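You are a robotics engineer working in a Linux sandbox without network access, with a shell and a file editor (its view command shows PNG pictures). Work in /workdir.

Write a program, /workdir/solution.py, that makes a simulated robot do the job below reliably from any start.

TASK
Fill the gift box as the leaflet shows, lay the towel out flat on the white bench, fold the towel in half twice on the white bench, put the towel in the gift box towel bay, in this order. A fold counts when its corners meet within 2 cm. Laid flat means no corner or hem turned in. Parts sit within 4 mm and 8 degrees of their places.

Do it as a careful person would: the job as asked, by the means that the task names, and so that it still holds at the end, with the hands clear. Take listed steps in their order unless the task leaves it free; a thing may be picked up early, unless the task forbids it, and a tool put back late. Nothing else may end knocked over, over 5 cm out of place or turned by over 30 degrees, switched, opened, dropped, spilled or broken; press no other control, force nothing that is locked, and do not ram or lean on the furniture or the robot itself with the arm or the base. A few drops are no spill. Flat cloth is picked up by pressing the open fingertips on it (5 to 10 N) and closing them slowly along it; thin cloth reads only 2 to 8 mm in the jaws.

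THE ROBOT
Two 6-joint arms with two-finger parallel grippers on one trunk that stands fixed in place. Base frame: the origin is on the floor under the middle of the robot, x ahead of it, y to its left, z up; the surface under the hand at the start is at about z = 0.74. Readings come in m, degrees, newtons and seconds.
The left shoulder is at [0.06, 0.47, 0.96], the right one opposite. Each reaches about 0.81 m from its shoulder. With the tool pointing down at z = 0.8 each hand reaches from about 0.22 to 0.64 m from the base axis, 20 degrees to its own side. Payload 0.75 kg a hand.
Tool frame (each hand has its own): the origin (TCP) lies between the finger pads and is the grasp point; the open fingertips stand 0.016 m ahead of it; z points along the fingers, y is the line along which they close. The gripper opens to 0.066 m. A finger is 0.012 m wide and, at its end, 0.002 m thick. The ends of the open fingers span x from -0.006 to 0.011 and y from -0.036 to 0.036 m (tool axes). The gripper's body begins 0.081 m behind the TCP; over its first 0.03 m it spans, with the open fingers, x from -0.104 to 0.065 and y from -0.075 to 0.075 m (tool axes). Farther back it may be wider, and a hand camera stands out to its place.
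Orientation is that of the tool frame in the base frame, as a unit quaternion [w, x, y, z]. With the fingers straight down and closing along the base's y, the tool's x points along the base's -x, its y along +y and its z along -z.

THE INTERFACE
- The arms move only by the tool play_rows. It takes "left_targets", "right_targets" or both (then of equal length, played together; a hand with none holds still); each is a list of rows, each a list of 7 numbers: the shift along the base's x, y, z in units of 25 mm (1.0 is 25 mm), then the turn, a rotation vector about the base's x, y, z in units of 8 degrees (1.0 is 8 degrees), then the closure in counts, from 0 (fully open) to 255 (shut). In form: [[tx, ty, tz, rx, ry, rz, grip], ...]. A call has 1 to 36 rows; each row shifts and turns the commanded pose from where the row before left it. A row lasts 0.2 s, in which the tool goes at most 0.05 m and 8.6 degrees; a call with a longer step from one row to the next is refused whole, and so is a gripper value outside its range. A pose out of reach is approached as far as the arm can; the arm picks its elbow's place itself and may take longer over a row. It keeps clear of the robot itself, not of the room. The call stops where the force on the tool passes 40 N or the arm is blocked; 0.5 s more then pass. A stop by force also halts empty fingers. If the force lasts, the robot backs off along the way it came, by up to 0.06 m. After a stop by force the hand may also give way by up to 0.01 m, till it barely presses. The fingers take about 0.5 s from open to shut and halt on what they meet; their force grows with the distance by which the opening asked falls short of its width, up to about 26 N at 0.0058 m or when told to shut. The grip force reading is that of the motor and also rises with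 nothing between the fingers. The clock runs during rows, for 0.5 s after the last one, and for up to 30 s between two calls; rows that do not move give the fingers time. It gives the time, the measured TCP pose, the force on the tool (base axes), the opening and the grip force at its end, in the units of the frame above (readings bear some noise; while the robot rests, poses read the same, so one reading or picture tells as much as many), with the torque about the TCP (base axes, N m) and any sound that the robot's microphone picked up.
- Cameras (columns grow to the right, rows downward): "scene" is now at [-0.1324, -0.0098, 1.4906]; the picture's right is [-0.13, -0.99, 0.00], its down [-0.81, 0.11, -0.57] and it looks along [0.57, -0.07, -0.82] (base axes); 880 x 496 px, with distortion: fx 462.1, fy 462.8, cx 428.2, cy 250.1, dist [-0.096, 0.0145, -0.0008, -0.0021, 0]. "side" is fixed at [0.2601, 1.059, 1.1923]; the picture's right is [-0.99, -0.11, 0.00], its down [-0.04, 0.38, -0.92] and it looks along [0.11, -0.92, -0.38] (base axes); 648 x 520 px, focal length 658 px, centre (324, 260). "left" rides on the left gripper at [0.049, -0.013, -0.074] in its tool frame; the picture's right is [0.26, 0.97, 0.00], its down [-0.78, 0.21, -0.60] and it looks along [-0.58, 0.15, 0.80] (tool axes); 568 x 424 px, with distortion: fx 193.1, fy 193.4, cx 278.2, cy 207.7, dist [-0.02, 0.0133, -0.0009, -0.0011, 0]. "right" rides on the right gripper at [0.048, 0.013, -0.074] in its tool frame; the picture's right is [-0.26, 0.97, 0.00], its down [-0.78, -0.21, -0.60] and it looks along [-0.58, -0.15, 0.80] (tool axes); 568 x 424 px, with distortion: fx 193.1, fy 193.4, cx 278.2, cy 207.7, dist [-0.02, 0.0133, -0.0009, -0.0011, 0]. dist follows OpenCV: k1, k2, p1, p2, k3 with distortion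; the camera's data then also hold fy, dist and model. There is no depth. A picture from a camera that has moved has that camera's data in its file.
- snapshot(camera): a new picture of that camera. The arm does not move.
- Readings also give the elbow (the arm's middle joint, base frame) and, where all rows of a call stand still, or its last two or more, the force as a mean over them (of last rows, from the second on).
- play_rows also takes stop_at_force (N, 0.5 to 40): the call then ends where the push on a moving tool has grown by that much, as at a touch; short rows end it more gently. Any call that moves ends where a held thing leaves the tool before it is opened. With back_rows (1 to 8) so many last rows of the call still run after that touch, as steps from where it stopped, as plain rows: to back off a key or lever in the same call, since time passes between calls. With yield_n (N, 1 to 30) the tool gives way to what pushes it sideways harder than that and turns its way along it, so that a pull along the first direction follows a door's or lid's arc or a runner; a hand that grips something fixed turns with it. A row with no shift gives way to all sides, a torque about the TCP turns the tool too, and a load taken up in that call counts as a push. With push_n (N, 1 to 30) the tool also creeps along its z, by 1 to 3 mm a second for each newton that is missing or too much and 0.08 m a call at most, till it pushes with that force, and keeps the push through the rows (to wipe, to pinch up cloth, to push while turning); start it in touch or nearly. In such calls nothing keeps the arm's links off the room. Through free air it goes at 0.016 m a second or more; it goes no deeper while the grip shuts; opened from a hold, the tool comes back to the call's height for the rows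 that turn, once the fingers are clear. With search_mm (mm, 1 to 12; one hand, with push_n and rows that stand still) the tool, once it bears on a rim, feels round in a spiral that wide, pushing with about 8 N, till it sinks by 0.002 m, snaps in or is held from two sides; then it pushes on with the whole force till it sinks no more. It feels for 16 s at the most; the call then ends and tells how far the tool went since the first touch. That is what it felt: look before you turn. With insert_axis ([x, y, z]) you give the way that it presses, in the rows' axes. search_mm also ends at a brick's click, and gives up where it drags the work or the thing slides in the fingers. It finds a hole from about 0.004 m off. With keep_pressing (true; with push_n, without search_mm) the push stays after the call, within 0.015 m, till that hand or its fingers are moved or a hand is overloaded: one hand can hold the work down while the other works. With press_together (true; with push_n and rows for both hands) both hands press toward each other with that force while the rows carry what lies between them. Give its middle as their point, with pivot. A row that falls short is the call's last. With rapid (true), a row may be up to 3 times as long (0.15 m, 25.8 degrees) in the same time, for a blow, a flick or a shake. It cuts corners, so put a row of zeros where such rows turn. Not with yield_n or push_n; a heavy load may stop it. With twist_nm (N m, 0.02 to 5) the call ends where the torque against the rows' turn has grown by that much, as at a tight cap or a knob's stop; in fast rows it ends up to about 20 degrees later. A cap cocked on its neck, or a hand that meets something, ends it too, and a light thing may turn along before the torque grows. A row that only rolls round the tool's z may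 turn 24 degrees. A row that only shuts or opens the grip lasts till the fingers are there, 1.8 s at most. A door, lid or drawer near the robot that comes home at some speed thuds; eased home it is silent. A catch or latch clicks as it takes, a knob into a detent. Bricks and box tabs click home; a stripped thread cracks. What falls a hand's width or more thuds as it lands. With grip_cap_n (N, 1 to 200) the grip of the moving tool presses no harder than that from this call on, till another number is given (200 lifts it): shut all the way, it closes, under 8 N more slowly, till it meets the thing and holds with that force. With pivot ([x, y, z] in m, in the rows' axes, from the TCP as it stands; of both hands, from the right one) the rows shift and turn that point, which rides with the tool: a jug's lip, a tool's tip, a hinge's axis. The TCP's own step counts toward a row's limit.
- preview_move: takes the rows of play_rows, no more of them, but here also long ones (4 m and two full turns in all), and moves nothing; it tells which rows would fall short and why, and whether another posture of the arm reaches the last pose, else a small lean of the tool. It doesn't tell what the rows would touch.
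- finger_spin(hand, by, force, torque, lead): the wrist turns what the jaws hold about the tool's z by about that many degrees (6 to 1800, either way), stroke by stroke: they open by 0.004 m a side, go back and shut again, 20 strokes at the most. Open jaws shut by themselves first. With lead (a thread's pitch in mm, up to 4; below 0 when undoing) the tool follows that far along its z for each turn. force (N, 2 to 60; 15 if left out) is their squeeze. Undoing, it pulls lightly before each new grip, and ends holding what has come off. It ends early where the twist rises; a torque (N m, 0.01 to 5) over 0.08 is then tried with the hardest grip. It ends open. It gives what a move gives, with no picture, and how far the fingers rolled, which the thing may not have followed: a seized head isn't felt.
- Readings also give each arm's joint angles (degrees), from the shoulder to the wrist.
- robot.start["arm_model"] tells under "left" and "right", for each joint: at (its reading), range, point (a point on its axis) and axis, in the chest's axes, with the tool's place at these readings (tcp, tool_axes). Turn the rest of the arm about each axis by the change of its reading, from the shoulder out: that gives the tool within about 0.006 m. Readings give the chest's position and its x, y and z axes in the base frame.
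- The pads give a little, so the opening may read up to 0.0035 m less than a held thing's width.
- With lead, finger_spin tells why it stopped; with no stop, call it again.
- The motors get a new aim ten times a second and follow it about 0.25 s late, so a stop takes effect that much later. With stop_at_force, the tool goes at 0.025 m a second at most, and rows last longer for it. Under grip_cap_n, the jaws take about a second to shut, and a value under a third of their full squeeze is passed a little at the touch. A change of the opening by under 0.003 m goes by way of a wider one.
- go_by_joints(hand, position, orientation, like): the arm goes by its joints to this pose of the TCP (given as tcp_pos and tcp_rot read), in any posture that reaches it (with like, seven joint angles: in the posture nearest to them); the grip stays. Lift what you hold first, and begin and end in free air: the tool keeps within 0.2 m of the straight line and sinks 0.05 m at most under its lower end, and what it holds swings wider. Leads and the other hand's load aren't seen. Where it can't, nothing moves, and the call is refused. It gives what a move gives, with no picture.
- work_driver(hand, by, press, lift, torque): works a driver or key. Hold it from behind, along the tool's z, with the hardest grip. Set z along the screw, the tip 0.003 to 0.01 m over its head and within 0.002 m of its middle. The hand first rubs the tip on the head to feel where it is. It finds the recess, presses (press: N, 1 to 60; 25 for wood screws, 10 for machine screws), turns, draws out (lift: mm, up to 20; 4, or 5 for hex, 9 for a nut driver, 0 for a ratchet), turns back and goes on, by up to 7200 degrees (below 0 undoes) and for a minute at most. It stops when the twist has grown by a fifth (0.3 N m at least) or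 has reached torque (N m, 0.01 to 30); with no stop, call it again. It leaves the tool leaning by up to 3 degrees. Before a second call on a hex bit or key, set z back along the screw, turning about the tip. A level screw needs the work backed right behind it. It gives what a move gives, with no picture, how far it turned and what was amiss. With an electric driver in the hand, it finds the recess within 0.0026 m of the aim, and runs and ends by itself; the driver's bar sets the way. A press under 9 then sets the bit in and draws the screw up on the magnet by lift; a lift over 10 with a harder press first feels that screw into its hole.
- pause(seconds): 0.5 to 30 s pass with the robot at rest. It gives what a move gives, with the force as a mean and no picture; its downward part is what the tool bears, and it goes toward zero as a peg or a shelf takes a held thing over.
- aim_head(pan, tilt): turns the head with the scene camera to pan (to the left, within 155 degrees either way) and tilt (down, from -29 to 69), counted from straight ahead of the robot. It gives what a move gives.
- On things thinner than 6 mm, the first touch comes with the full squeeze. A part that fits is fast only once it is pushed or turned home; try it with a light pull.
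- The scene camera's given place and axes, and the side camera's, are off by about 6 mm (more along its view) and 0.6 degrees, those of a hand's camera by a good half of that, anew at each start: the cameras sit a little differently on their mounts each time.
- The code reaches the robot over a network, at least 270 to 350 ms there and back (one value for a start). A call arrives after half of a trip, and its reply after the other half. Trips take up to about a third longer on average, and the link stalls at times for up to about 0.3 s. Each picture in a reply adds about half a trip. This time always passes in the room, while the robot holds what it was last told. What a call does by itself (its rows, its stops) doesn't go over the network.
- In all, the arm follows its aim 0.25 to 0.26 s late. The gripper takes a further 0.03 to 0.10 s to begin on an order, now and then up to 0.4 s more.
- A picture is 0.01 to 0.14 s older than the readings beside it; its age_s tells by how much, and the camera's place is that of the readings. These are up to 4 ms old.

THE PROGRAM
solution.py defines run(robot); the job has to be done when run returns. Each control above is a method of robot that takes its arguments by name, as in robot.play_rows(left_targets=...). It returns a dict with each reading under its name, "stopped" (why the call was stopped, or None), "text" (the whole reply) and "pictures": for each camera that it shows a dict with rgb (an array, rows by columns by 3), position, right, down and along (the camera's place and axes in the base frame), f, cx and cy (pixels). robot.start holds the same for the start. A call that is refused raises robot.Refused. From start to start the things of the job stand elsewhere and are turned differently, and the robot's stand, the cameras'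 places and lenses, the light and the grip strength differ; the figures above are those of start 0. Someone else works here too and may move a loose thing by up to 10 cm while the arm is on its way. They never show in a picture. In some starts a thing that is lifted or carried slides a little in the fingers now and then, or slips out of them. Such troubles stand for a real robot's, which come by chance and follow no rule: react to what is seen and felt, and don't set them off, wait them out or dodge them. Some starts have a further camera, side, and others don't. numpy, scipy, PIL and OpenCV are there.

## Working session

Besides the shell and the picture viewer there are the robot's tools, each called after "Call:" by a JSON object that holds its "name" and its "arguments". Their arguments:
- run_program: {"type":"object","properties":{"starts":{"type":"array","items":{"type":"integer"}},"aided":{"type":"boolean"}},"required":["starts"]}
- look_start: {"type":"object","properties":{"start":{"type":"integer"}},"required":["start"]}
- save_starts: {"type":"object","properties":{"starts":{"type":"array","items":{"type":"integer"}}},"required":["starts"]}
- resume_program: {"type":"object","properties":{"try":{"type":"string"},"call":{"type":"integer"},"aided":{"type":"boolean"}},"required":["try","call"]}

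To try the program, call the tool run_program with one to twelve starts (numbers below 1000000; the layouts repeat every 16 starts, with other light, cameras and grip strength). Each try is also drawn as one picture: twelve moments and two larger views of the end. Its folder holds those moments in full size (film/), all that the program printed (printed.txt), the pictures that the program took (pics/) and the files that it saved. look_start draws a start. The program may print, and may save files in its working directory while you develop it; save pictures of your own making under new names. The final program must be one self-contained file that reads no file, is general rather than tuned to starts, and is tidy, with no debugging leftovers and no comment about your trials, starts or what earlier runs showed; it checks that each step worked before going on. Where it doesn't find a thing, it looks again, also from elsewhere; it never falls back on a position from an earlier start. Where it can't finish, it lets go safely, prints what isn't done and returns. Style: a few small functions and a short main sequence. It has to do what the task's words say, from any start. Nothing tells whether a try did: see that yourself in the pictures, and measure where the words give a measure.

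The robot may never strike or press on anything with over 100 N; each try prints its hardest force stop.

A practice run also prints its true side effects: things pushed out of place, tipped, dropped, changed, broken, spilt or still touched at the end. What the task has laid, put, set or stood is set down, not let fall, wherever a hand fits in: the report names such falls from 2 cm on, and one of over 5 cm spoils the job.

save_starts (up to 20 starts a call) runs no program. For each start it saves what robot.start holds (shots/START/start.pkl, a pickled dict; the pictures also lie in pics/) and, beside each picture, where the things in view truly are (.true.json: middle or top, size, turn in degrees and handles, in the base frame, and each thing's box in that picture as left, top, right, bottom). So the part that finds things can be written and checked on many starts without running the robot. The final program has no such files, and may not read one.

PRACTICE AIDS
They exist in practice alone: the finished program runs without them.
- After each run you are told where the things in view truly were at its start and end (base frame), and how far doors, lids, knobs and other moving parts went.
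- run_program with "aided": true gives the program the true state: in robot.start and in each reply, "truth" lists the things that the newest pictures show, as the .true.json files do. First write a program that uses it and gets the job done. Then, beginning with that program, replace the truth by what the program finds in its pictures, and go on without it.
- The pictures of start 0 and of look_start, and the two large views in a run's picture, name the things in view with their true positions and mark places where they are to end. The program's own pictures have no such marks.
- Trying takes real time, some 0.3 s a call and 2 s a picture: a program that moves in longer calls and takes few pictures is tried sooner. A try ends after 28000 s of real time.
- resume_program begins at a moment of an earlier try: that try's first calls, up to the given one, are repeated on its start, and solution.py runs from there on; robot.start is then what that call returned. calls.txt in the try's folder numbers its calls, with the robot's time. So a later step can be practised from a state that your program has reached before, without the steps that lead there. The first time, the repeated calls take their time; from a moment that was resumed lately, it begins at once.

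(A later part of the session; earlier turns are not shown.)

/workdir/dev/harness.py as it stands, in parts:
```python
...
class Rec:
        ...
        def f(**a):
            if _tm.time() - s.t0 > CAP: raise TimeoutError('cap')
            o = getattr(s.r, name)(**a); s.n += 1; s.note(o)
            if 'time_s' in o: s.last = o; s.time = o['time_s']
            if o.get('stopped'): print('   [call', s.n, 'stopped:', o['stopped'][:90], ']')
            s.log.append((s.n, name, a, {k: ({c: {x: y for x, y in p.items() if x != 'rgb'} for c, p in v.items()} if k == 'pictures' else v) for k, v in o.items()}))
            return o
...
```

View /workdir/v/a.png

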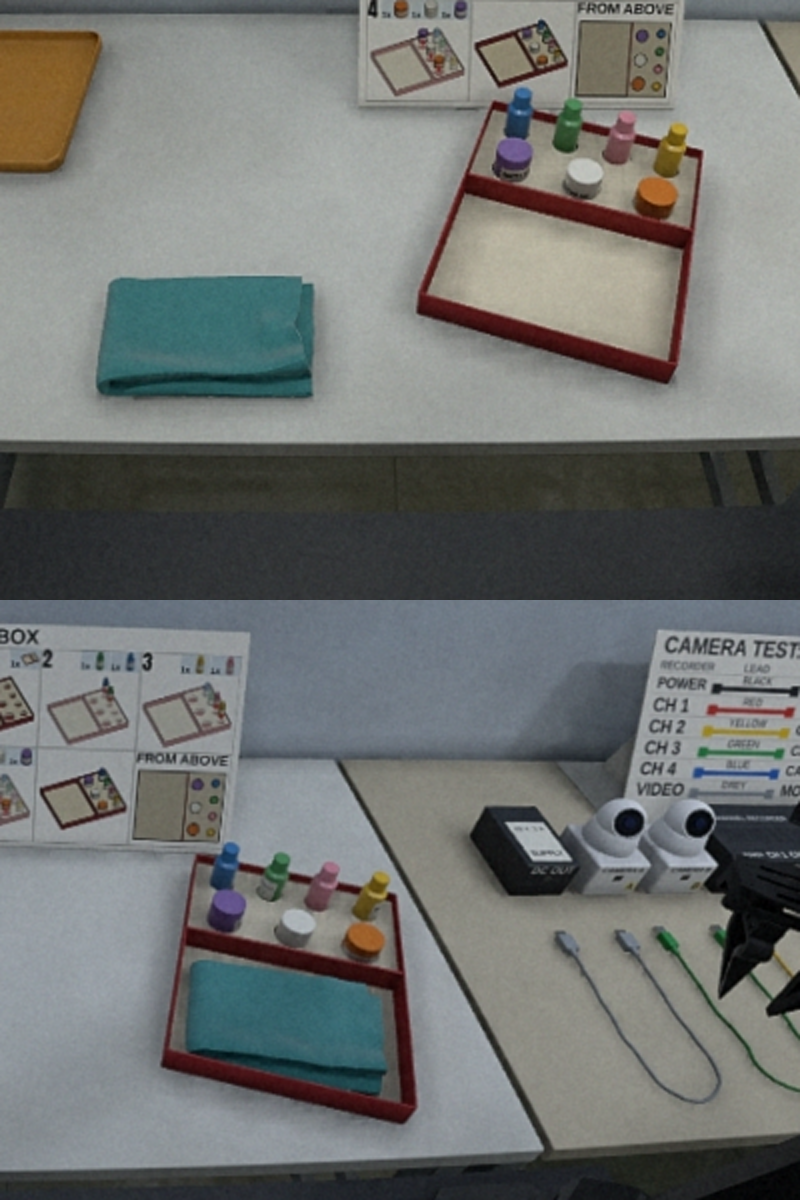

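```bash
cd /workdir && for r in 070_start34 071_start32 071_start39 071_start40 071_start41; do echo == $r; sed -n '/checkpoint done3/,/checkpoint done4/p' runs/$r/printed.txt | grep -v '^   \[[0-9]* \(scene\|right\|left\)\]' | cut -c1-230 | head -24; grep -A1 'checkpoint done4' runs/$r/printed.txt | tail -1; done
```

```text
== 070_start34
== checkpoint done3_531 call 531 t=1112.0 real=2704
  corners [[0.456, 0.179], [0.494, -0.045], [0.349, -0.054], [0.316, 0.147]] [1.0, 1.0, 0.99, 0.96] 0 [ 11.  20. -12.  19.]
  truth ([[0.482, -0.04, 0.749], [0.479, -0.038, 0.743], [0.476, -0.032, 0.763], [0.49, -0.048, 0.754]], 0.27)
STEP stow_towel
  lean 0 0 [46. 50. 60. 11. 61. 38.] [40. 47. 77. 54. 41. -1.]
  corner right [-5. -5.  0.] 1.0 corner 3 off [-1. -2. -6.] (z [0.749 0.743 0.763 0.754])
  lean 0 0 [46. 53. 64. 12. 55. 36.] [40. 52. 79. 60. 38. -9.]
  touch [(np.float64(2.9), np.float64(14.1))]
  FAR right 0.016 537
  scoop [('right', 0.0126)]
   towel [[0.477, -0.023, 0.754], [0.47, -0.019, 0.744], [0.469, -0.016, 0.788], [0.482, -0.03, 0.758]] 0.24 gaps 0.0322 0.0126
RES 0.0126 [[-47.0, -20.0, -15.0], [-40.0, -23.0, -4.0], [-39.0, 9.0, -35.0], [-51.0, -22.0, -23.0]]
  FAR right 0.016 539
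  ways [(np.float64(0.23), [1.0, -0.2], [-0.7, 0.11, -0.71], [-0.45, 0.07, -0.89]), (np.float64(0.34), [1.0, -0.2], [-0.7, 0.11, -0.71], [-0.54, 0.1, -0.83])]
   towel [[0.377, -0.272, 1.052], [0.373, -0.274, 1.038], [0.363, -0.278, 1.083], [0.383, -0.269, 1.057]] 0.09 gaps 0.0322 0.0112
RES 0.0112 [[-36.0, -23.0, -17.0], [-31.0, -28.0, -4.0], [-32.0, 6.0, -35.0], [-40.0, -25.0, -24.0]]
   towel [[0.532, -0.276, 0.772], [0.53, -0.282, 0.759], [0.513, -0.276, 0.8], [0.537, -0.271, 0.778]] 0.24 gaps 0.0322 0.011
RES [[-128.0, 78.0, 32.0], [-122.0, 77.0, 19.0], [-125.0, 60.0, 60.0], [-134.0, 83.0, 38.0]] [[2, -107], [-31, 100], [-134, 83], [-125, -117]]
   towel [[0.551, -0.269, 0.753], [0.548, -0.268, 0.747], [0.541, -0.268, 0.768], [0.558, -0.264, 0.758]] 0.27 gaps 0.0322 0.0385
RES [[-138.0, 96.0, 13.0], [-138.0, 93.0, 7.0], [-137.0, 86.0, 28.0], [-144.0, 102.0, 18.0]] [[2, -107], [-13, 102], [-144, 102], [-125, -118]]
== checkpoint done4_548 call 548 t=1157.5 real=2905
  corners [[0.344, -0.249], [0.561, -0.267], [0.552, -0.389], [0.329, -0.376]] [1.0, 1.0, 1.0, 1.0] 0 [ 2. -2.  7.  3.]
== 071_start32
== checkpoint done3_395 call 395 t=717.0 real=2122
  corners [[0.461, 0.181], [0.452, -0.037], [0.309, -0.032], [0.312, 0.177]] [1.0, 0.91, 1.0, 0.99] 0 [ 2. 18. -7. 24.]
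  truth ([[0.44, -0.035, 0.756], [0.441, -0.019, 0.761], [0.437, -0.032, 0.744], [0.437, -0.036, 0.75]], 0.26)
STEP stow_towel
  lean 0 0 [50. 46. 69. 10. 56. 48.] [46. 43. 86. 60. 32.  0.]
  corner right [ 1. -2.  0.] 0.85 corner 0 off [13. -4. -8.] (z [0.756 0.761 0.744 0.75 ])
  lean 0 0 [50. 50. 70. 10. 50. 46.] [45. 48. 86. 67. 29. -9.]
  touch [(np.float64(0.5), np.float64(14.0))]
  FAR right 0.018 401
  scoop [('right', 0.0109)]
   towel [[0.435, -0.019, 0.78], [0.436, -0.003, 0.781], [0.425, -0.002, 0.746], [0.422, -0.011, 0.751]] 0.24 gaps 0.0317 0.0109
RES 0.0109 [[-41.0, -6.0, -44.0], [-42.0, 7.0, -34.0], [-32.0, -16.0, -7.0], [-29.0, -19.0, -17.0]]
  FAR right 0.014 403
  ways [(np.float64(0.13), [0.1, -1.0], [-0.1, 0.7, -0.71], [-0.06, 0.45, -0.89]), (np.float64(0.33), [0.1, -1.0], [-0.1, 0.7, -0.71], [-0.08, 0.58, -0.81])]
   towel [[0.539, -0.293, 1.073], [0.54, -0.274, 1.075], [0.527, -0.276, 1.036], [0.526, -0.285, 1.043]] 0.1 gaps 0.0317 0.0103
RES 0.0103 [[-42.0, -5.0, -42.0], [-45.0, 9.0, -30.0], [-32.0, -18.0, -3.0], [-30.0, -20.0, -14.0]]
   towel [[0.592, -0.427, 0.804], [0.594, -0.411, 0.798], [0.584, -0.421, 0.762], [0.583, -0.429, 0.772]] 0.23 gaps 0.0317 0.0101
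RES [[-137.0, 74.0, 64.0], [-141.0, 59.0, 58.0], [-130.0, 67.0, 22.0], [-128.0, 75.0, 32.0]] [[-15, -104], [-41, 104], [-137, 74], [-144, -104]]
   towel [[0.589, -0.463, 0.761], [0.597, -0.443, 0.763], [0.596, -0.466, 0.747], [0.59, -0.474, 0.754]] 0.27 gaps 0.0317 0.0382
RES [[-129.0, 110.0, 21.0], [-140.0, 91.0, 23.0], [-136.0, 114.0, 7.0], [-128.0, 121.0, 14.0]] [[-14, -104], [-10, 111], [-128, 121], [-144, -105]]
== checkpoint done4_412 call 412 t=760.1 real=2368
  corners [[0.589, -0.252], [0.604, -0.477], [0.47, -0.488], [0.442, -0.269]] [0.97, 0.78, 1.0, 1.0] 1 [ 9.  9.  5. 23.]
== 071_start39
== checkpoint done3_450 call 450 t=879.7 real=2424
  corners [[0.448, 0.235], [0.447, 0.013], [0.308, 0.017], [0.306, 0.23]] [1.0, 0.88, 1.0, 1.0] 0 [ 6. 14. -3. 18.]
  truth ([[0.427, 0.013, 0.755], [0.432, 0.024, 0.761], [0.436, 0.023, 0.743], [0.435, 0.02, 0.754]], 0.26)
STEP stow_towel
  lean 0 0 [54. 54. 52.  8. 63. 52.] [50. 48. 75. 51. 32. 13.]
  corner right [-0. -1.  0.] 0.88 corner 3 off [12. -8. -6.] (z [0.755 0.761 0.743 0.754])
  lean 0 0 [54. 58. 54.  9. 58. 52.] [50. 54. 75. 58. 30.  5.]
  touch [(np.float64(1.2), np.float64(12.0))]
  FAR right 0.017 456
  scoop [('right', 0.0123)]
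   towel [[0.425, 0.036, 0.773], [0.432, 0.049, 0.791], [0.427, 0.049, 0.749], [0.428, 0.04, 0.757]] 0.24 gaps 0.0324 0.0123
RES 0.0123 [[-31.0, -11.0, -36.0], [-37.0, 10.0, -41.0], [-32.0, -18.0, -10.0], [-33.0, -19.0, -22.0]]
  FAR right 0.022 458
  ways [(np.float64(0.31), [1.0, 0.0], [-0.71, -0.0, -0.71], [-0.42, 0.03, -0.91]), (np.float64(0.39), [1.0, 0.0], [-0.71, -0.0, -0.71], [-0.44, 0.1, -0.89])]
  FAR right 0.016 459
   towel [[0.351, -0.161, 1.092], [0.337, -0.155, 1.101], [0.342, -0.154, 1.055], [0.348, -0.155, 1.064]] 0.1 gaps 0.0324 0.0112
RES 0.0112 [[-31.0, -10.0, -43.0], [-38.0, 6.0, -41.0], [-32.0, -26.0, -8.0], [-32.0, -25.0, -19.0]]
   towel [[0.492, -0.133, 0.807], [0.477, -0.125, 0.81], [0.49, -0.125, 0.763], [0.495, -0.127, 0.773]] 0.22 gaps 0.0324 0.0112
RES [[-127.0, 74.0, 67.0], [-135.0, 59.0, 70.0], [-135.0, 72.0, 23.0], [-133.0, 77.0, 33.0]] [[-142, -108], [-13, -105], [-39, 90], [-133, 77]]
   towel [[0.525, -0.125, 0.761], [0.509, -0.116, 0.764], [0.518, -0.107, 0.748], [0.527, -0.115, 0.757]] 0.27 gaps 0.0324 0.0376
RES [[-134.0, 107.0, 21.0], [-144.0, 91.0, 24.0], [-152.0, 100.0, 8.0], [-144.0, 109.0, 17.0]] [[-141, -111], [-12, -105], [-25, 110], [-144, 109]]
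== checkpoint done4_467 call 467 t=925.7 real=2595
  corners [[0.534, -0.249], [0.311, -0.251], [0.306, -0.121], [0.53, -0.11]] [1.0, 1.0, 1.0, 0.92] 0 [ 7.  5.  8. 14.]
== 071_start40
== checkpoint done3_423 call 423 t=756.9 real=1946
  corners [[0.466, 0.186], [0.449, -0.034], [0.303, -0.022], [0.32, 0.193]] [1.0, 1.0, 1.0, 1.0] 8 [ 5. 22. -0. 21.]
  truth ([[0.433, -0.034, 0.757], [0.434, -0.022, 0.762], [0.427, -0.027, 0.743], [0.428, -0.031, 0.751]], 0.27)
STEP stow_towel
  lean 0 0 [51. 46. 68.  9. 55. 51.] [47. 43. 87. 60. 29.  3.]
  corner right [ 1. -2.  0.] 0.95 corner 0 off [17. -3. -9.] (z [0.757 0.762 0.743 0.751])
  lean 0 0 [51. 50. 69. 10. 50. 50.] [46. 48. 86. 68. 27. -7.]
  touch [(np.float64(0.1), np.float64(12.7))]
  FAR right 0.019 429
  scoop [('right', 0.0088)]
   towel [[0.433, -0.02, 0.778], [0.435, -0.008, 0.781], [0.424, 0.004, 0.75], [0.42, -0.008, 0.746]] 0.26 gaps 0.0318 0.0088
RES 0.0088 [[-38.0, -7.0, -40.0], [-38.0, 4.0, -34.0], [-26.0, -8.0, -4.0], [-24.0, -20.0, -9.0]]
  FAR right 0.019 431
  ways [(np.float64(0.14), [-0.3, -1.0], [0.22, 0.67, -0.71], [0.14, 0.43, -0.89]), (np.float64(0.36), [0.3, 1.0], [-0.22, -0.67, -0.71], [-0.14, -0.43, -0.89])]
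  FAR right 0.021 432
   towel [[0.456, -0.338, 1.088], [0.464, -0.322, 1.091], [0.452, -0.303, 1.052], [0.452, -0.318, 1.057]] 0.1 gaps 0.0318 0.0085
RES 0.0085 [[-37.0, -8.0, -42.0], [-40.0, 7.0, -31.0], [-22.0, -11.0, 6.0], [-27.0, -18.0, -8.0]]
   towel [[0.448, -0.479, 0.801], [0.455, -0.465, 0.798], [0.439, -0.452, 0.756], [0.439, -0.468, 0.766]] 0.25 gaps 0.0318 0.0085
RES [[-6.0, -80.0, 61.0], [-3.0, -65.0, 58.0], [-23.0, -57.0, 16.0], [-18.0, -72.0, 26.0]] [[-117, -104], [-6, -80], [-23, 113], [-149, 104]]
   towel [[0.434, -0.505, 0.758], [0.45, -0.49, 0.763], [0.429, -0.489, 0.747], [0.426, -0.504, 0.752]] 0.28 gaps 0.0318 0.0377
RES [[-11.0, -109.0, 18.0], [-0.0, -90.0, 23.0], [-21.0, -95.0, 7.0], [-19.0, -111.0, 12.0]] [[-141, -106], [-11, -109], [-23, 113], [-149, 104]]
== checkpoint done4_440 call 440 t=800.0 real=2165
  corners [[0.511, -0.292], [0.459, -0.514], [0.31, -0.462], [0.377, -0.257]] [0.94, 0.61, 0.98, 1.0] 23 [12. 33. -0. 14.]
== 071_start41
== checkpoint done3_487 call 487 t=909.6 real=2404
  corners [[0.432, 0.283], [0.425, 0.065], [0.286, 0.07], [0.291, 0.281]] [1.0, 1.0, 1.0, 0.99] 0 [ 3. 14. -4. 17.]
  truth ([[0.421, 0.058, 0.758], [0.418, 0.063, 0.764], [0.422, 0.063, 0.745], [0.418, 0.057, 0.752]], 0.26)
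STEP stow_towel
  lean 9 0 [62. 59. 43. -3. 63. 65.] [55. 53. 65. 43. 32. 27.]
  corner right [ 4. -2.  0.] 1.0 corner 2 off [ 7. -0.  3.] (z [0.758 0.764 0.745 0.752])
  lean 24 0 [ 66.  59.  55. -24.  48.  84.] [58. 56. 70. 41. 16. 28.]
  touch [(np.float64(0.7), np.float64(10.4))]
  FAR right 0.019 493
  scoop [('right', 0.0113)]
   towel [[0.439, 0.089, 0.758], [0.442, 0.096, 0.787], [0.435, 0.099, 0.744], [0.432, 0.093, 0.748]] 0.24 gaps 0.032 0.0113
RES 0.0113 [[-49.0, -22.0, -21.0], [-55.0, 3.0, -37.0], [-41.0, -24.0, -6.0], [-40.0, -26.0, -13.0]]
  FAR right 0.02 495
  ways [(np.float64(0.55), [0.9, -0.5], [-0.62, 0.33, -0.71], [-0.23, 0.3, -0.92]), (np.float64(0.62), [0.9, -0.5], [-0.62, 0.33, -0.71], [-0.18, 0.19, -0.96])]
  FAR right 0.021 496
   towel [[0.459, -0.143, 1.074], [0.454, -0.138, 1.099], [0.447, -0.137, 1.055], [0.453, -0.146, 1.06]] 0.09 gaps 0.032 0.0106
RES 0.0106 [[-36.0, -20.0, -26.0], [-41.0, 3.0, -39.0], [-34.0, -23.0, -3.0], [-30.0, -26.0, -14.0]]
   towel [[0.599, -0.191, 0.784], [0.585, -0.186, 0.805], [0.593, -0.187, 0.758], [0.599, -0.196, 0.768]] 0.23 gaps 0.032 0.0103
RES [[-127.0, 86.0, 44.0], [-125.0, 71.0, 65.0], [-128.0, 79.0, 18.0], [-123.0, 88.0, 28.0]] [[18, -85], [-32, 122], [-127, 86], [-110, -99]]
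  FAR right 0.018 501
   towel [[0.606, -0.197, 0.761], [0.602, -0.191, 0.766], [0.601, -0.193, 0.749], [0.611, -0.203, 0.755]] 0.26 gaps 0.032 0.0383
RES [[-125.0, 95.0, 21.0], [-129.0, 89.0, 26.0], [-127.0, 89.0, 9.0], [-122.0, 102.0, 15.0]] [[24, -92], [-5, 116], [-122, 102], [-100, -115]]
== checkpoint done4_504 call 504 t=955.8 real=2579
  corners [[0.416, -0.114], [0.615, -0.188], [0.579, -0.305], [0.368, -0.236]] [0.99, 1.0, 1.0, 1.0] 0 [-4. -3.  6.  6.]
```

```bash
cd /workdir && python3 - <<'E'
import cv2, numpy as np, glob, re
rows=[]
for r,d4 in (('071_start32',412),('071_start39',467),('071_start40',440),('071_start41',504)):
    fs=sorted(glob.glob(f'runs/{r}/v0*.png'))
    sel=[f for f in fs if d4-16<=int(re.search(r'v(\d+)',f).group(1))<d4 and 'right' in f]
    print(r,[f[-15:] for f in sel])
    rows.append(np.hstack([cv2.resize(cv2.imread(f),(440,328)) for f in sel[-4:]]))
cv2.imwrite('v/a.png',np.vstack(rows))
E
```

```text
071_start32 ['v0397_right.png', 'v0402_right.png', 'v0407_right.png', 'v0410_right.png']
071_start39 ['v0452_right.png', 'v0457_right.png', 'v0462_right.png', 'v0465_right.png']
071_start40 ['v0425_right.png', 'v0430_right.png', 'v0435_right.png', 'v0438_right.png']
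071_start41 ['v0489_right.png', 'v0494_right.png', 'v0499_right.png', 'v0502_right.png']
```

View /workdir/v/a.png

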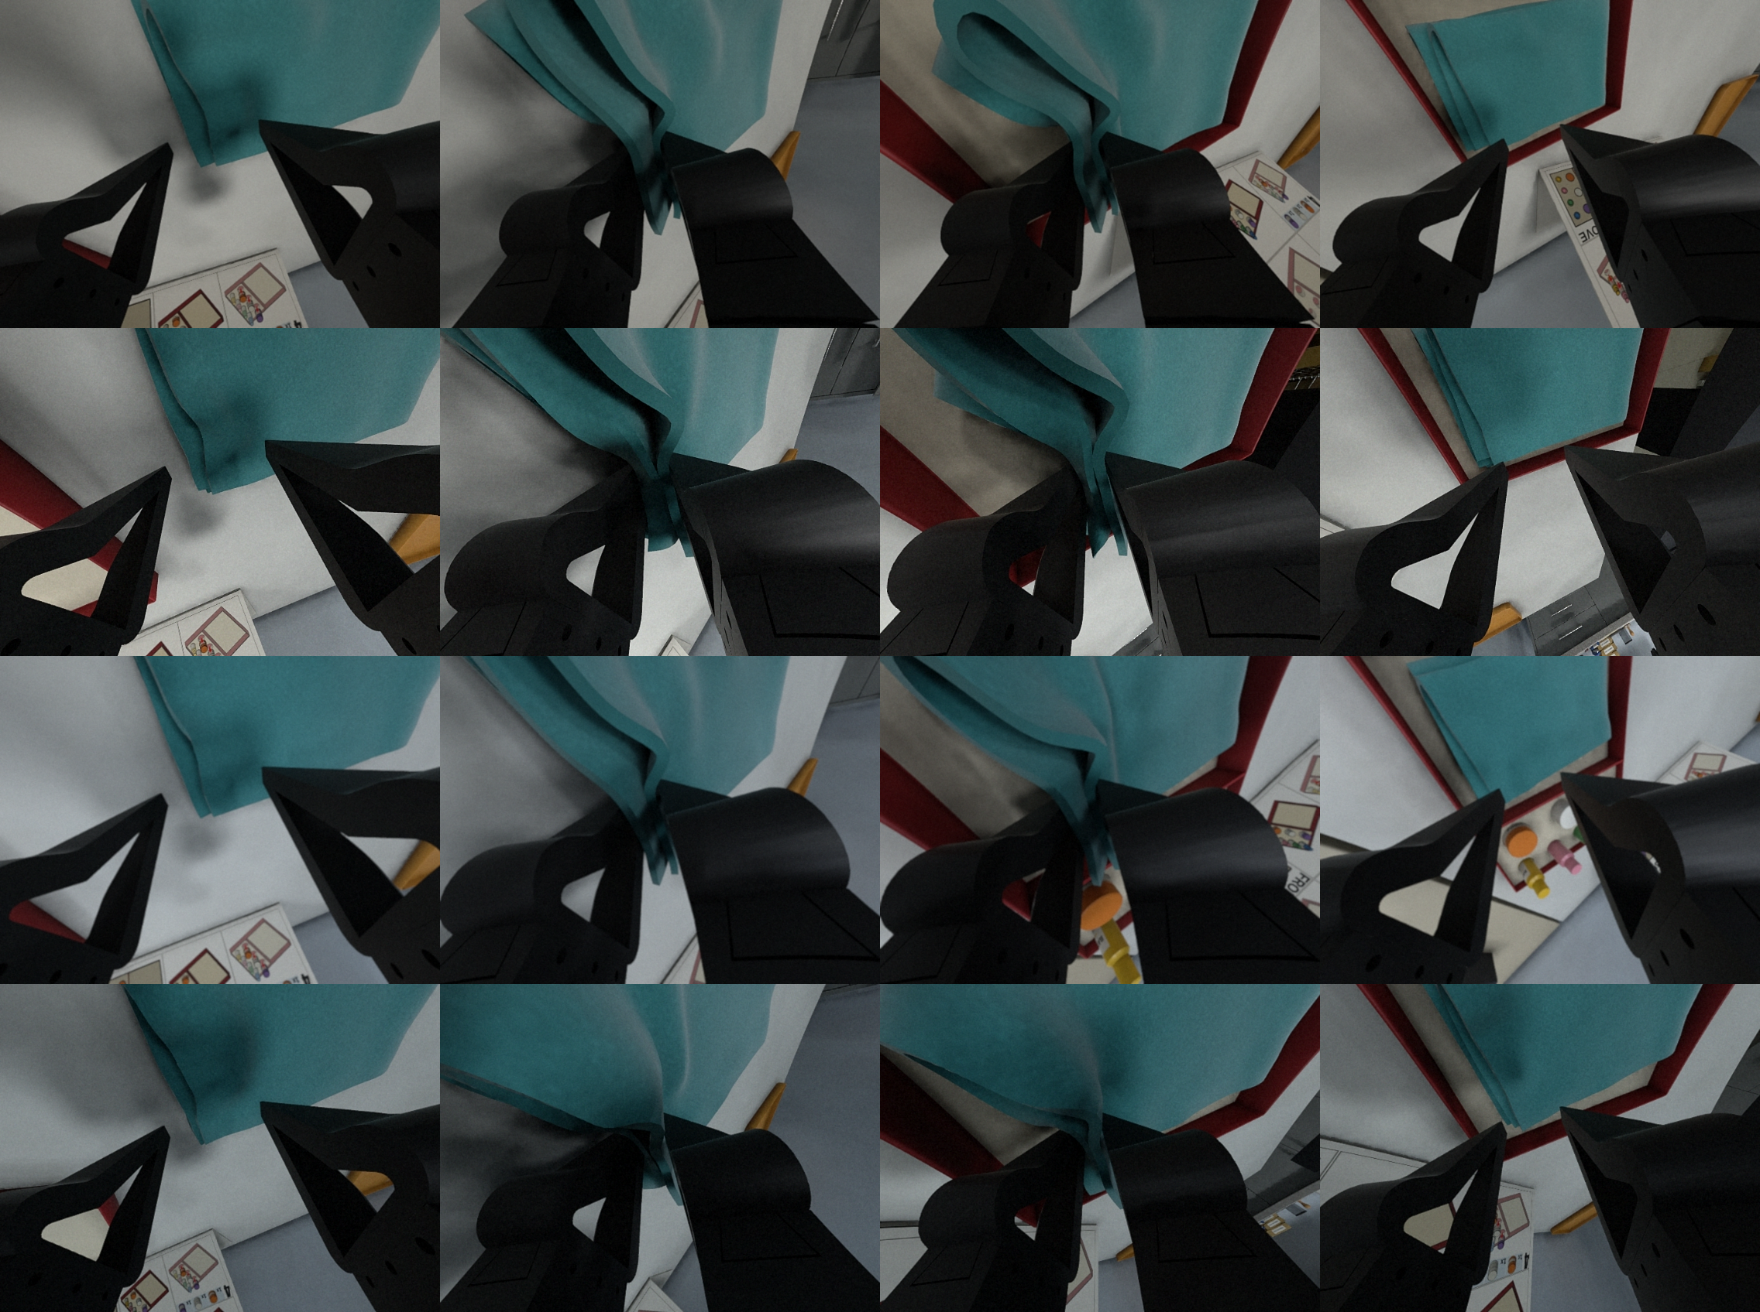

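```bash
cd /workdir; for r in 071_start32 071_start36 071_start39 071_start40 071_start41; do echo == $r; sed -n '/checkpoint done1/,/checkpoint done3/p' runs/$r/printed.txt | grep 'goal\|misses\|STEP\|pairs\|scoop' | cut -c1-270 | head -14; done; sed -n 1,284p src/40_robot.py
```

```text
== 071_start32
STEP fold_lengthwise
  scoop [('left', 0.0027), ('right', 0.0025)]
  goal ['corner 1 off [ 7.  0. -5.] (z [0.849 0.747 0.743 0.856])', 'corner 2 off [ 3. -1. -1.] (z [0.849 0.747 0.743 0.856])']
  misses [1, 3] [array([0.426, 0.339, 0.749]), array([ 0.427, -0.048,  0.749])] ([[0.428, 0.361, 0.759], [0.437, 0.366, 0.747], [0.443, -0.066, 0.743], [0.427, -0.069, 0.764]], 0.52)
pairs {'10': [1.0, -1.0, -5.0], '32': [-4.0, -5.0, 17.0]}
STEP fold_across
  scoop [('left', 0.004)]
  goal ['corner 2 off [ 7. -5. -1.] (z [0.928 0.914 0.745 0.761])']
  misses [3] [array([ 0.397, -0.017,  0.761])] ([[0.437, -0.026, 0.775], [0.44, -0.018, 0.768], [0.438, -0.034, 0.745], [0.436, -0.037, 0.757]], 0.26)
pairs {'10': [1.0, 16.0, 5.0], '20': [-3.0, 3.0, -12.0], '21': [-4.0, -13.0, -17.0], '30': [-3.0, -1.0, -6.0], '31': [-4.0, -17.0, -11.0], '32': [0.0, -4.0, 6.0]}
== 071_start36
STEP fold_lengthwise
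  scoop [('left', 0.0029), ('right', 0.0027)]
  goal ['corner 1 off [ 6.  0. -2.] (z [0.844 0.744 0.743 0.828])', 'corner 2 off [ 8.  2. -1.] (z [0.844 0.744 0.743 0.828])']
  misses [4, 8] [array([0.437, 0.367, 0.752]), array([ 0.452, -0.016,  0.754])] ([[0.434, 0.386, 0.762], [0.452, 0.394, 0.746], [0.473, -0.031, 0.743], [0.446, -0.029, 0.746]], 0.53)
  goal ['corner 1 off [ 5. -0. -2.] (z [0.851 0.744 0.743 0.829])', 'corner 2 off [ 6.  2. -1.] (z [0.851 0.744 0.743 0.829])']
  misses [5, 2] [array([0.437, 0.376, 0.752]), array([ 0.455, -0.007,  0.753])] ([[0.435, 0.396, 0.761], [0.453, 0.406, 0.745], [0.47, -0.023, 0.742], [0.448, -0.02, 0.746]], 0.52)
pairs {'10': [3.0, 3.0, -7.0], '32': [-8.0, 2.0, 22.0]}
STEP fold_across
  scoop [('left', 0.0044)]
  goal ['corner 2 off [7. 0. 1.] (z [0.931 0.926 0.743 0.765])']
  misses [2] [array([0.425, 0.048, 0.759])] ([[0.464, 0.035, 0.771], [0.468, 0.043, 0.773], [0.465, 0.03, 0.743], [0.463, 0.03, 0.757]], 0.26)
pairs {'10': [5.0, 12.0, 2.0], '20': [-2.0, 2.0, -16.0], '21': [-7.0, -10.0, -18.0], '30': [-2.0, 1.0, -6.0], '31': [-7.0, -11.0, -8.0], '32': [0.0, -1.0, 10.0]}
== 071_start39
STEP fold_lengthwise
  scoop [('left', 0.0025), ('right', 0.0032)]
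  goal ['corner 1 off [ 3.  4. -2.] (z [0.847 0.744 0.743 0.855])', 'corner 2 off [ 7. -1. -1.] (z [0.847 0.744 0.743 0.855])']
  misses [5, 6] [array([0.417, 0.348, 0.753]), array([ 0.436, -0.041,  0.748])] ([[0.414, 0.368, 0.76], [0.43, 0.375, 0.746], [0.454, -0.056, 0.743], [0.435, -0.062, 0.762]], 0.52)
  goal ['corner 1 off [ 4.  3. -2.] (z [0.847 0.744 0.743 0.854])', 'corner 2 off [ 8. -0. -1.] (z [0.847 0.744 0.743 0.854])']
  misses [3, 3] [array([0.404, 0.352, 0.752]), array([ 0.429, -0.037,  0.748])] ([[0.399, 0.37, 0.76], [0.415, 0.38, 0.746], [0.443, -0.053, 0.743], [0.427, -0.057, 0.762]], 0.52)
pairs {'10': [6.0, 2.0, -6.0], '32': [-4.0, -3.0, 19.0]}
STEP fold_across
  scoop [('left', 0.0043)]
  goal ['corner 2 off [ 9. -4.  1.] (z [0.936 0.926 0.743 0.761])']
  misses [0] [array([0.396, 0.029, 0.76 ])] ([[0.422, 0.022, 0.779], [0.429, 0.024, 0.774], [0.436, 0.015, 0.743], [0.433, 0.012, 0.758]], 0.26)
pairs {'10': [5.0, 11.0, 6.0], '20': [9.0, 10.0, -12.0], '21': [4.0, -1.0, -18.0], '30': [8.0, 7.0, -1.0], '31': [3.0, -4.0, -7.0], '32': [-1.0, -3.0, 11.0]}
== 071_start40
STEP fold_lengthwise
  scoop [('left', 0.0025), ('right', 0.0025)]
  goal ['corner 1 off [14.  0. -1.] (z [0.847 0.743 0.743 0.855])', 'corner 2 off [10.  3. -1.] (z [0.847 0.743 0.743 0.855])']
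  misses [-1, 3] [array([0.433, 0.339, 0.75 ]), array([ 0.425, -0.045,  0.747])] ([[0.435, 0.36, 0.755], [0.437, 0.367, 0.744], [0.435, -0.065, 0.743], [0.418, -0.068, 0.763]], 0.52)
pairs {'10': [0.0, 0.0, -7.0], '32': [-3.0, -3.0, 16.0]}
STEP fold_across
  scoop [('left', 0.004)]
  goal ['corner 2 off [14. -1.  1.] (z [0.926 0.92  0.743 0.759])']
  misses [-2] [array([ 0.393, -0.016,  0.76 ])] ([[0.431, -0.031, 0.772], [0.431, -0.023, 0.773], [0.428, -0.035, 0.743], [0.426, -0.038, 0.756]], 0.27)
pairs {'10': [1.0, 12.0, 5.0], '20': [-6.0, 7.0, -14.0], '21': [-7.0, -5.0, -19.0], '30': [-5.0, 3.0, -6.0], '31': [-6.0, -9.0, -11.0], '32': [1.0, -4.0, 8.0]}
STEP fold_lengthwise
  scoop [('left', 0.0035), ('right', 0.0025)]
  goal ['corner 2 off [17.  0. -7.] (z [0.841 0.743 0.749 0.86 ])', 'corner 1 off [12.  0. -1.] (z [0.841 0.743 0.749 0.86 ])']
  misses [-4, -2] [array([0.438, 0.33 , 0.752]), array([ 0.418, -0.052,  0.752])] ([[0.417, -0.079, 0.752], [0.424, -0.068, 0.743], [0.43, 0.363, 0.743], [0.434, 0.353, 0.769]], 0.5)
== 071_start41
STEP fold_lengthwise
  scoop [('left', 0.0023), ('right', 0.0023)]
  goal ['corner 1 off [-6.  9. -2.] (z [0.849 0.744 0.744 0.857])', 'corner 2 off [-0.  9. -2.] (z [0.849 0.744 0.744 0.857])']
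  misses [6, 8] [array([0.415, 0.371, 0.751]), array([ 0.427, -0.013,  0.75 ])] ([[0.422, 0.384, 0.76], [0.441, 0.39, 0.745], [0.45, -0.043, 0.744], [0.43, -0.043, 0.764]], 0.53)
  goal ['corner 1 off [-5.  7. -2.] (z [0.849 0.744 0.744 0.855])', 'corner 2 off [-0.  9. -2.] (z [0.849 0.744 0.744 0.855])']
  misses [2, 9] [array([0.403, 0.361, 0.751]), array([ 0.41 , -0.025,  0.748])] ([[0.41, 0.373, 0.76], [0.425, 0.381, 0.744], [0.435, -0.052, 0.744], [0.413, -0.054, 0.762]], 0.53)
  goal ['corner 1 off [-5.  8. -2.] (z [0.851 0.744 0.744 0.855])', 'corner 2 off [-0.  9. -2.] (z [0.851 0.744 0.744 0.855])']
  misses [1, 8] [array([0.395, 0.35 , 0.751]), array([ 0.401, -0.035,  0.748])] ([[0.402, 0.363, 0.76], [0.417, 0.372, 0.744], [0.424, -0.061, 0.744], [0.405, -0.064, 0.762]], 0.52)
pairs {'10': [-3.0, 4.0, -7.0], '32': [-8.0, -7.0, 15.0]}
STEP fold_across
  scoop [('left', 0.0041)]
  goal ['corner 2 off [-3. -0. -1.] (z [0.933 0.93  0.745 0.76 ])']
  misses [-1] [array([0.374, 0.077, 0.759])] ([[0.419, 0.063, 0.774], [0.415, 0.069, 0.775], [0.424, 0.057, 0.745], [0.418, 0.052, 0.758]], 0.25)
pairs {'10': [-3.0, 5.0, 6.0], '20': [1.0, 5.0, -13.0], '21': [4.0, 0.0, -19.0], '30': [-3.0, -1.0, -6.0], '31': [0.0, -6.0, -12.0], '32': [-4.0, -6.0, 7.0]}
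# ---------------------------------------------------------------- moving the robot

FULL_GAP, FINGERTIP, PAD_MIDDLE = 0.066, 0.016, 0.003
GRIPPER_BODY = np.array([*itertools.product((-0.04, 0.04), (-0.075, 0.075), [-0.081]), (0.066, 0, -0.07),
                         (-0.104, 0, -0.081), (-0.02, 0, -0.2), (0.02, 0, -0.2)])
PARKED = {"left": Frame(np.array([0.25, 0.62, 1.02]), tool(30)), "right": Frame(np.array([0.24, -0.66, 1.02]), tool(-30))}


class Arm:
    """One arm: its last readings, and the errors of its joints' zeros and of its camera's mount."""

    def __init__(self, hand, reply):
        self.hand, self.closure = hand, 0
        self.offsets, self.mount, self.aim = np.zeros(6), np.zeros(6), None
        self.read(reply)
        self.seen_from_camera = Frame(*View(reply["pictures"][hand]).given).relate(self.reading)

    def read(self, reply):
        w, x, y, z = reply[self.hand + "_tcp_rot"]
        self.reading = Frame(np.array(reply[self.hand + "_tcp_pos"]), Rotation.from_quat([x, y, z, w]).as_matrix())
        self.joints = np.delete(reply[self.hand + "_joint angles"], 2)
        self.gap, self.force = reply[self.hand + "_finger_gap"], np.array(reply[self.hand + "_force"])

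    def corrected(self, read, joints, mount=np.zeros(6)):
        """Where a frame that rides on the gripper truly is."""
        (p, r), (true_p, true_r) = forward(self.hand, joints), forward(self.hand, joints + self.offsets)
        return Frame(true_p + true_r @ (r.T @ (read.origin - p) + mount[:3]), true_r @ turned(mount[3:]) @ r.T @ read.axes)

    @property
    def pose(self):
        return self.corrected(self.reading, self.joints)

    def solve(self, pose, twist=0.0):
        """The joint angles for a pose; of the wrist's two postures, the one whose twist is nearer to the given one."""
        q = inverse(self.hand, pose.origin, pose.axes)
        flipped = np.r_[q[:3], wrap(q[3] + 180), -q[4], wrap(q[5] + 180)]
        return min(q, flipped, key=lambda angles: abs(angles[3] - twist))

    def bend(self, pose):
        """By how many degrees the wrist is bent downward. When it is nearly straight, the arm follows badly."""
        q = self.solve(pose)
        return q[4] * math.cos(math.radians(q[3]))

    def reaches(self, pose, margin=0.0):
        """Whether the joints allow this pose, and the gripper's body keeps off the robot's own platform."""
        x, _, z = pose.place(GRIPPER_BODY).T
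        if np.any((x < np.where(z < 0.835, 0.18, 0.148) + 0.002 * margin) & (z < 0.9)):
            return False
        return joint_margin(self.hand, pose.origin, pose.axes) > margin

    def azimuth(self, position):
        return bearing(position[:2] - shoulder(self.hand)[:2])

    def between(self, a, b, share):
        """A pose on the straight way from a to b; a wide turn goes the way that the wrist allows."""
        if length(turn_between(a.axes, b.axes)) > 100:
            middle = Frame((a.origin + b.origin) / 2, forward(self.hand, (self.solve(a) + self.solve(b)) / 2)[1])
            a, b, share = (a, middle, 2 * share) if share < 0.5 else (middle, b, 2 * share - 1)
        return Frame(a.origin + share * (b.origin - a.origin), turned(share * turn_between(a.axes, b.axes)) @ a.axes)

    def softness(self, q):
        """Degrees by which each joint sags under the arm's weight, and by which friction lets it trail."""
        position, axes = forward(self.hand, q)
        reach = length((position - 0.15 * axes[:, 2] - shoulder(self.hand))[:2])
        return (np.array([0, 3.1 * reach - 0.33, 0.5, 0, 0.15, 0]),
                np.array([0.27, 0.27 + 1.1 * reach, 0.4, 0.1, 0.12, 0.25]))

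    def aims(self, poses):
        """The joint aims from here through these poses, each led by the sag and the friction to be overcome.

        They end early where the wrist would turn over."""
        if not all(self.reaches(pose, -2.4) for pose in poses[len(poses) // 4:]):
            raise Trouble(f"a pose is out of the {self.hand} arm's reach")
        twist = self.joints[3]
        rest = self.solve(self.pose, twist) - self.offsets
        sag, band = self.softness(rest)
        lead = 0 * band if self.aim is None else np.clip(self.aim + sag - rest, -band - 0.3, band + 0.3)
        aims = [rest + lead - sag]
        for pose in poses:
            q = self.solve(pose, twist) - self.offsets
            twist = q[3] if abs(q[4]) > 4 else twist
            if abs(twist) > (125 if pose.origin[2] > BENCH + 0.15 else 159):
                break
            sag, band = self.softness(q)
            moves = np.abs(q - rest) > 0.05
            lead, rest = np.where(moves, band * np.sign(q - rest), lead), np.where(moves, q, rest)
            aims.append(q + lead - sag)
        return aims

    def arc(self, start, goal):
        """Poses from start to goal with every joint turning evenly."""
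        first = self.solve(start, self.joints[3])
        return [Frame(*forward(self.hand, q)) for q in np.linspace(first, self.solve(goal), 13)]


def in_step(ways, speed, turn_rate, settle):
    """For each arm, a pose a row along its way; all arms pass their waypoints together, and rest for `settle` rows."""
    ways = {arm: [arm.pose] + list(way) for arm, way in ways.items()}
    spans = np.max([[max(length(b.origin - a.origin) / speed, length(turn_between(a.axes, b.axes)) / turn_rate, 1e-3)
                     for a, b in zip(way, way[1:])] for way in ways.values()], axis=0)
    steps = np.minimum(np.arange(1, math.ceil(spans.sum() / 0.2) + 2), 2)
    clock = np.cumsum(np.minimum(steps, steps[::-1]), dtype=float)
    marks = np.interp(clock / clock[-1] * spans.sum(), np.r_[0, np.cumsum(spans)], np.arange(len(spans) + 1))
    marks = np.r_[marks, [marks[-1]] * settle]
    legs = np.minimum(marks.astype(int), len(spans) - 1)
    return {arm: [arm.between(way[leg], way[leg + 1], mark - leg) for leg, mark in zip(legs, marks)]
            for arm, way in ways.items()}


def rows_through(poses, closures):
    return [[*((b.origin - a.origin) / 0.025).tolist(), *(turn_between(a.axes, b.axes) / 8).tolist(), int(closure)]
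            for a, b, closure in zip(poses, poses[1:], closures)]


def fingertips(arm):
    return arm.pose.place([PAD_MIDDLE, 0, FINGERTIP])


def with_fingertips(tips, axes):
    return Frame(tips - axes @ [PAD_MIDDLE, 0, FINGERTIP], axes)


def reaching(arm, tips, axes):
    """The fingertips at `tips` with these axes, leaned away from the shoulder no more than the reach asks.

    A straight elbow is avoided, as the force readings run wild with it."""
    hinge = rot("z", arm.azimuth(tips) - 90)[:, 0]
    poses = (with_fingertips(tips, turned(lean * hinge) @ axes) for lean in range(0, 121, 3))
    poses = (pose for pose in poses if arm.reaches(pose, 2.5))
    first = next(poses, with_fingertips(tips, axes))
    return next((pose for pose in itertools.chain([first], itertools.islice(poses, 5)) if arm.solve(pose)[2] > 30), first)


def raised(arm, z):
    """The tool where it is, with the fingertips no lower than z."""
    return reaching(arm, at(fingertips(arm), max(fingertips(arm)[2], z)), arm.pose.axes)


def shifted(pose, shift):
    return Frame(pose.origin + shift, pose.axes)


def at_height(pose, z):
    return Frame(at(pose.origin, z), pose.axes)


def closure_for(gap):
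    return round(255 * (1 - min(max(gap / FULL_GAP, 0), 1)))


class Robot:
    """The robot in true coordinates."""

    def __init__(self, controls):
        self.controls = controls
        self.arms = {hand: Arm(hand, controls.start) for hand in SIDE}
        self.left, self.right = self.arms["left"], self.arms["right"]
        self.head_error = np.zeros(6)

    def other(self, arm):
        return self.left if arm is self.right else self.right

    def call(self, control, **arguments):
        reply = getattr(self.controls, control)(**arguments)
        for arm in self.arms.values():
            arm.read(reply)
        return reply["stopped"]

    def move(self, ways, speed=0.17, turn_rate=32.0, settle=0, gap=None, may_stop=False, **options):
        """Takes each arm through its list of poses, all in step. With `gap`, the fingers go there on the way."""
        paths = in_step(ways, speed, turn_rate, settle)
        aims = {arm: arm.aims(poses) for arm, poses in paths.items()}
        count, plans = min(map(len, aims.values())), {}
        for arm, poses in paths.items():
            closures = np.linspace(arm.closure, arm.closure if gap is None else closure_for(gap), len(poses) + 1)
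            plans[arm] = aims[arm][:count], closures[1:].round()
        stopped = count > 1 and self.play(plans, **options)
        if stopped and not may_stop:
            raise Trouble(f"the move was stopped ({stopped})")
        for arm, poses in paths.items():
            away = [length(arm.pose.origin - pose.origin) for pose in poses]
            print("  FAR", arm.hand, round(away[-1], 3), self.controls.n) if away[-1] > 0.012 else 0  # DEBUG
            if not stopped and (len(aims[arm]) == count <= len(poses) or abs(arm.joints[4]) < 8 and away[-1] > 0.012):
                bent = [k for k in range(np.argmin(away) + 1, len(poses)) if abs(arm.solve(poses[k])[4]) > 12]
                print("  STUCK", arm.hand, arm.joints, bent[:1], len(poses), self.controls.n)  # DEBUG
                self.free_wrist(arm, poses[bent[0] if bent else -1])
                if bent:
                    return self.move({arm: paths[arm][bent[0]:] for arm in paths}, speed, turn_rate, 0, gap, may_stop)
        if not may_stop and any(length(arm.pose.origin - poses[-1].origin) > 0.035 for arm, poses in paths.items()):
            raise Trouble("an arm did not get where it was sent")

    def free_wrist(self, arm, pose):
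        """Takes an arm whose wrist has stuck straight or has turned over to this pose, by its joints."""
        straightened = [arm.joints * [1, 1, 1, 1, 0.1, 1]] if abs(arm.joints[4]) > 30 else []
        for q in straightened + [arm.solve(pose) - arm.offsets]:
            position, axes = forward(arm.hand, q - arm.softness(q)[0])
            self.call("go_by_joints", hand=arm.hand, position=position.tolist(), like=np.insert(q, 2, 0).tolist(),
                      orientation=np.roll(Rotation.from_matrix(axes).as_quat(), 1).tolist())
        arm.aim = None

    def swing(self, goals, level=BENCH, **options):
        """Lifts the fingertips to the level, and takes the arms to these poses with every joint turning evenly."""
        self.move({arm: arm.arc(raised(arm, level), goal) for arm, goal in goals.items()}, **options)

    def play(self, plans, **options):
        """Plays each arm's joint aims and closures, with overlong rows split; returns why it stopped, if it did."""
        rows = {arm: np.array(rows_through([Frame(*forward(arm.hand, q)) for q in aims], closures))
                for arm, (aims, closures) in plans.items()}
        sizes = [np.linalg.norm(table[:, :6].reshape(-1, 2, 3), axis=2) / (1.95, 1.05) for table in rows.values()]
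        pieces = np.max(sizes, axis=(0, 2)).astype(int) + 1
        rows = {arm: [[*(row[:6] / count).tolist(), int(row[6])] for row, count in zip(table, pieces) for _ in range(count)]
                for arm, table in rows.items()}
        for first in range(0, pieces.sum(), 36):
            batch = {arm: table[first:first + 36] for arm, table in rows.items()}
            stopped = self.call("play_rows", **{arm.hand + "_targets": table for arm, table in batch.items()}, **options)
            for arm, table in batch.items():
                arm.closure, arm.aim = table[-1][6], arm.joints if stopped else plans[arm][0][-1]
            if stopped:
                return stopped
        return None

    def grip(self, arms, gap, rows=1, **options):
        """Takes the fingers of these arms to a gap, over so many rows."""
        goal, targets = closure_for(gap), {}
        for arm in arms:
            closures = np.linspace(arm.closure, goal, rows + 1)[1:].round()
            targets[arm.hand + "_targets"] = [[0, 0, 0, 0, 0, 0, int(c)] for c in (*closures, goal)]
            arm.closure = goal
        return self.call("play_rows", **targets, **options)

    def settle_at(self, goals, tolerance=0.001, tries=4, **options):
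        """Brings the arms to these poses as nearly as their friction allows."""
        for _ in range(tries):
            ways = {arm: [goal] for arm, goal in goals.items() if length(goal.origin - arm.pose.origin) > tolerance}
            if not ways:
                return
            self.move(ways, speed=0.06, **options)

    def travel(self, arm, goal, level, **options):
        """Up to the level, across, and down to the goal."""
        here = arm.pose
        way = [at_height(pose, max(level, pose.origin[2])) for pose in (here, goal)]
        self.move({arm: way + [goal]}, **options)

    def park(self, *arms):
        """Takes the arms up and out of the scene camera's view."""
        goals = {arm: PARKED[arm.hand] for arm in arms or self.arms.values()
                 if length(arm.pose.origin - PARKED[arm.hand].origin) > 0.03}
        if goals:
            self.swing(goals, BENCH + 0.125, speed=0.2)

    def look(self, camera):
        """A new view. A hand's view also tells where that arm has crept to since its last readings."""
        view, arm = View(self.controls.snapshot(camera=camera)["pictures"][camera]), self.arms.get(camera)
        view.camera, view.joints = camera, arm and arm.joints
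        if arm:
            arm.reading = Frame(*view.given).carry(arm.seen_from_camera)
        return self.aligned(view)

    def aligned(self, view):
        """Gives the view its camera's true place, as far as that is known."""
        if view.camera in self.arms:
            arm = self.arms[view.camera]
            camera = arm.corrected(Frame(*view.given), view.joints, arm.mount)
        else:
            camera = Frame(*view.given).moved(self.head_error)
        view.eye, view.axes = camera.origin, camera.axes
        return view


def gripper_points(hand, gap):
    """Points on the gripper's underside and flanks, in tool axes."""
    points = []
    for back in (0, 0.008, 0.018, 0.03, 0.042, 0.055, 0.07, 0.085):
        for x in (-0.003 - 0.15 * back, 0.003, 0.008 + 0.2 * back):
            for y in np.linspace(gap / 2, gap / 2 + min(0.002 + 0.43 * back, 0.035), 3):
                points += [(x, y, FINGERTIP - back), (x, -y, FINGERTIP - back)]
    points += itertools.product(np.linspace(-0.04, 0.04, 5), np.linspace(-0.075, 0.075, 9), [-0.081])
    points += itertools.product((-0.104, -0.08, -0.06), (-0.025, 0, 0.025), [-0.081])
    points += itertools.product((-0.04, 0.04), (-0.04, 0, 0.04), (-0.12, -0.16, -0.2))
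    points += itertools.product((0.038, 0.052, 0.066), -0.013 * SIDE[hand] + np.array([-0.015, 0, 0.015]), (-0.07, -0.09))
    return np.array(points)
```

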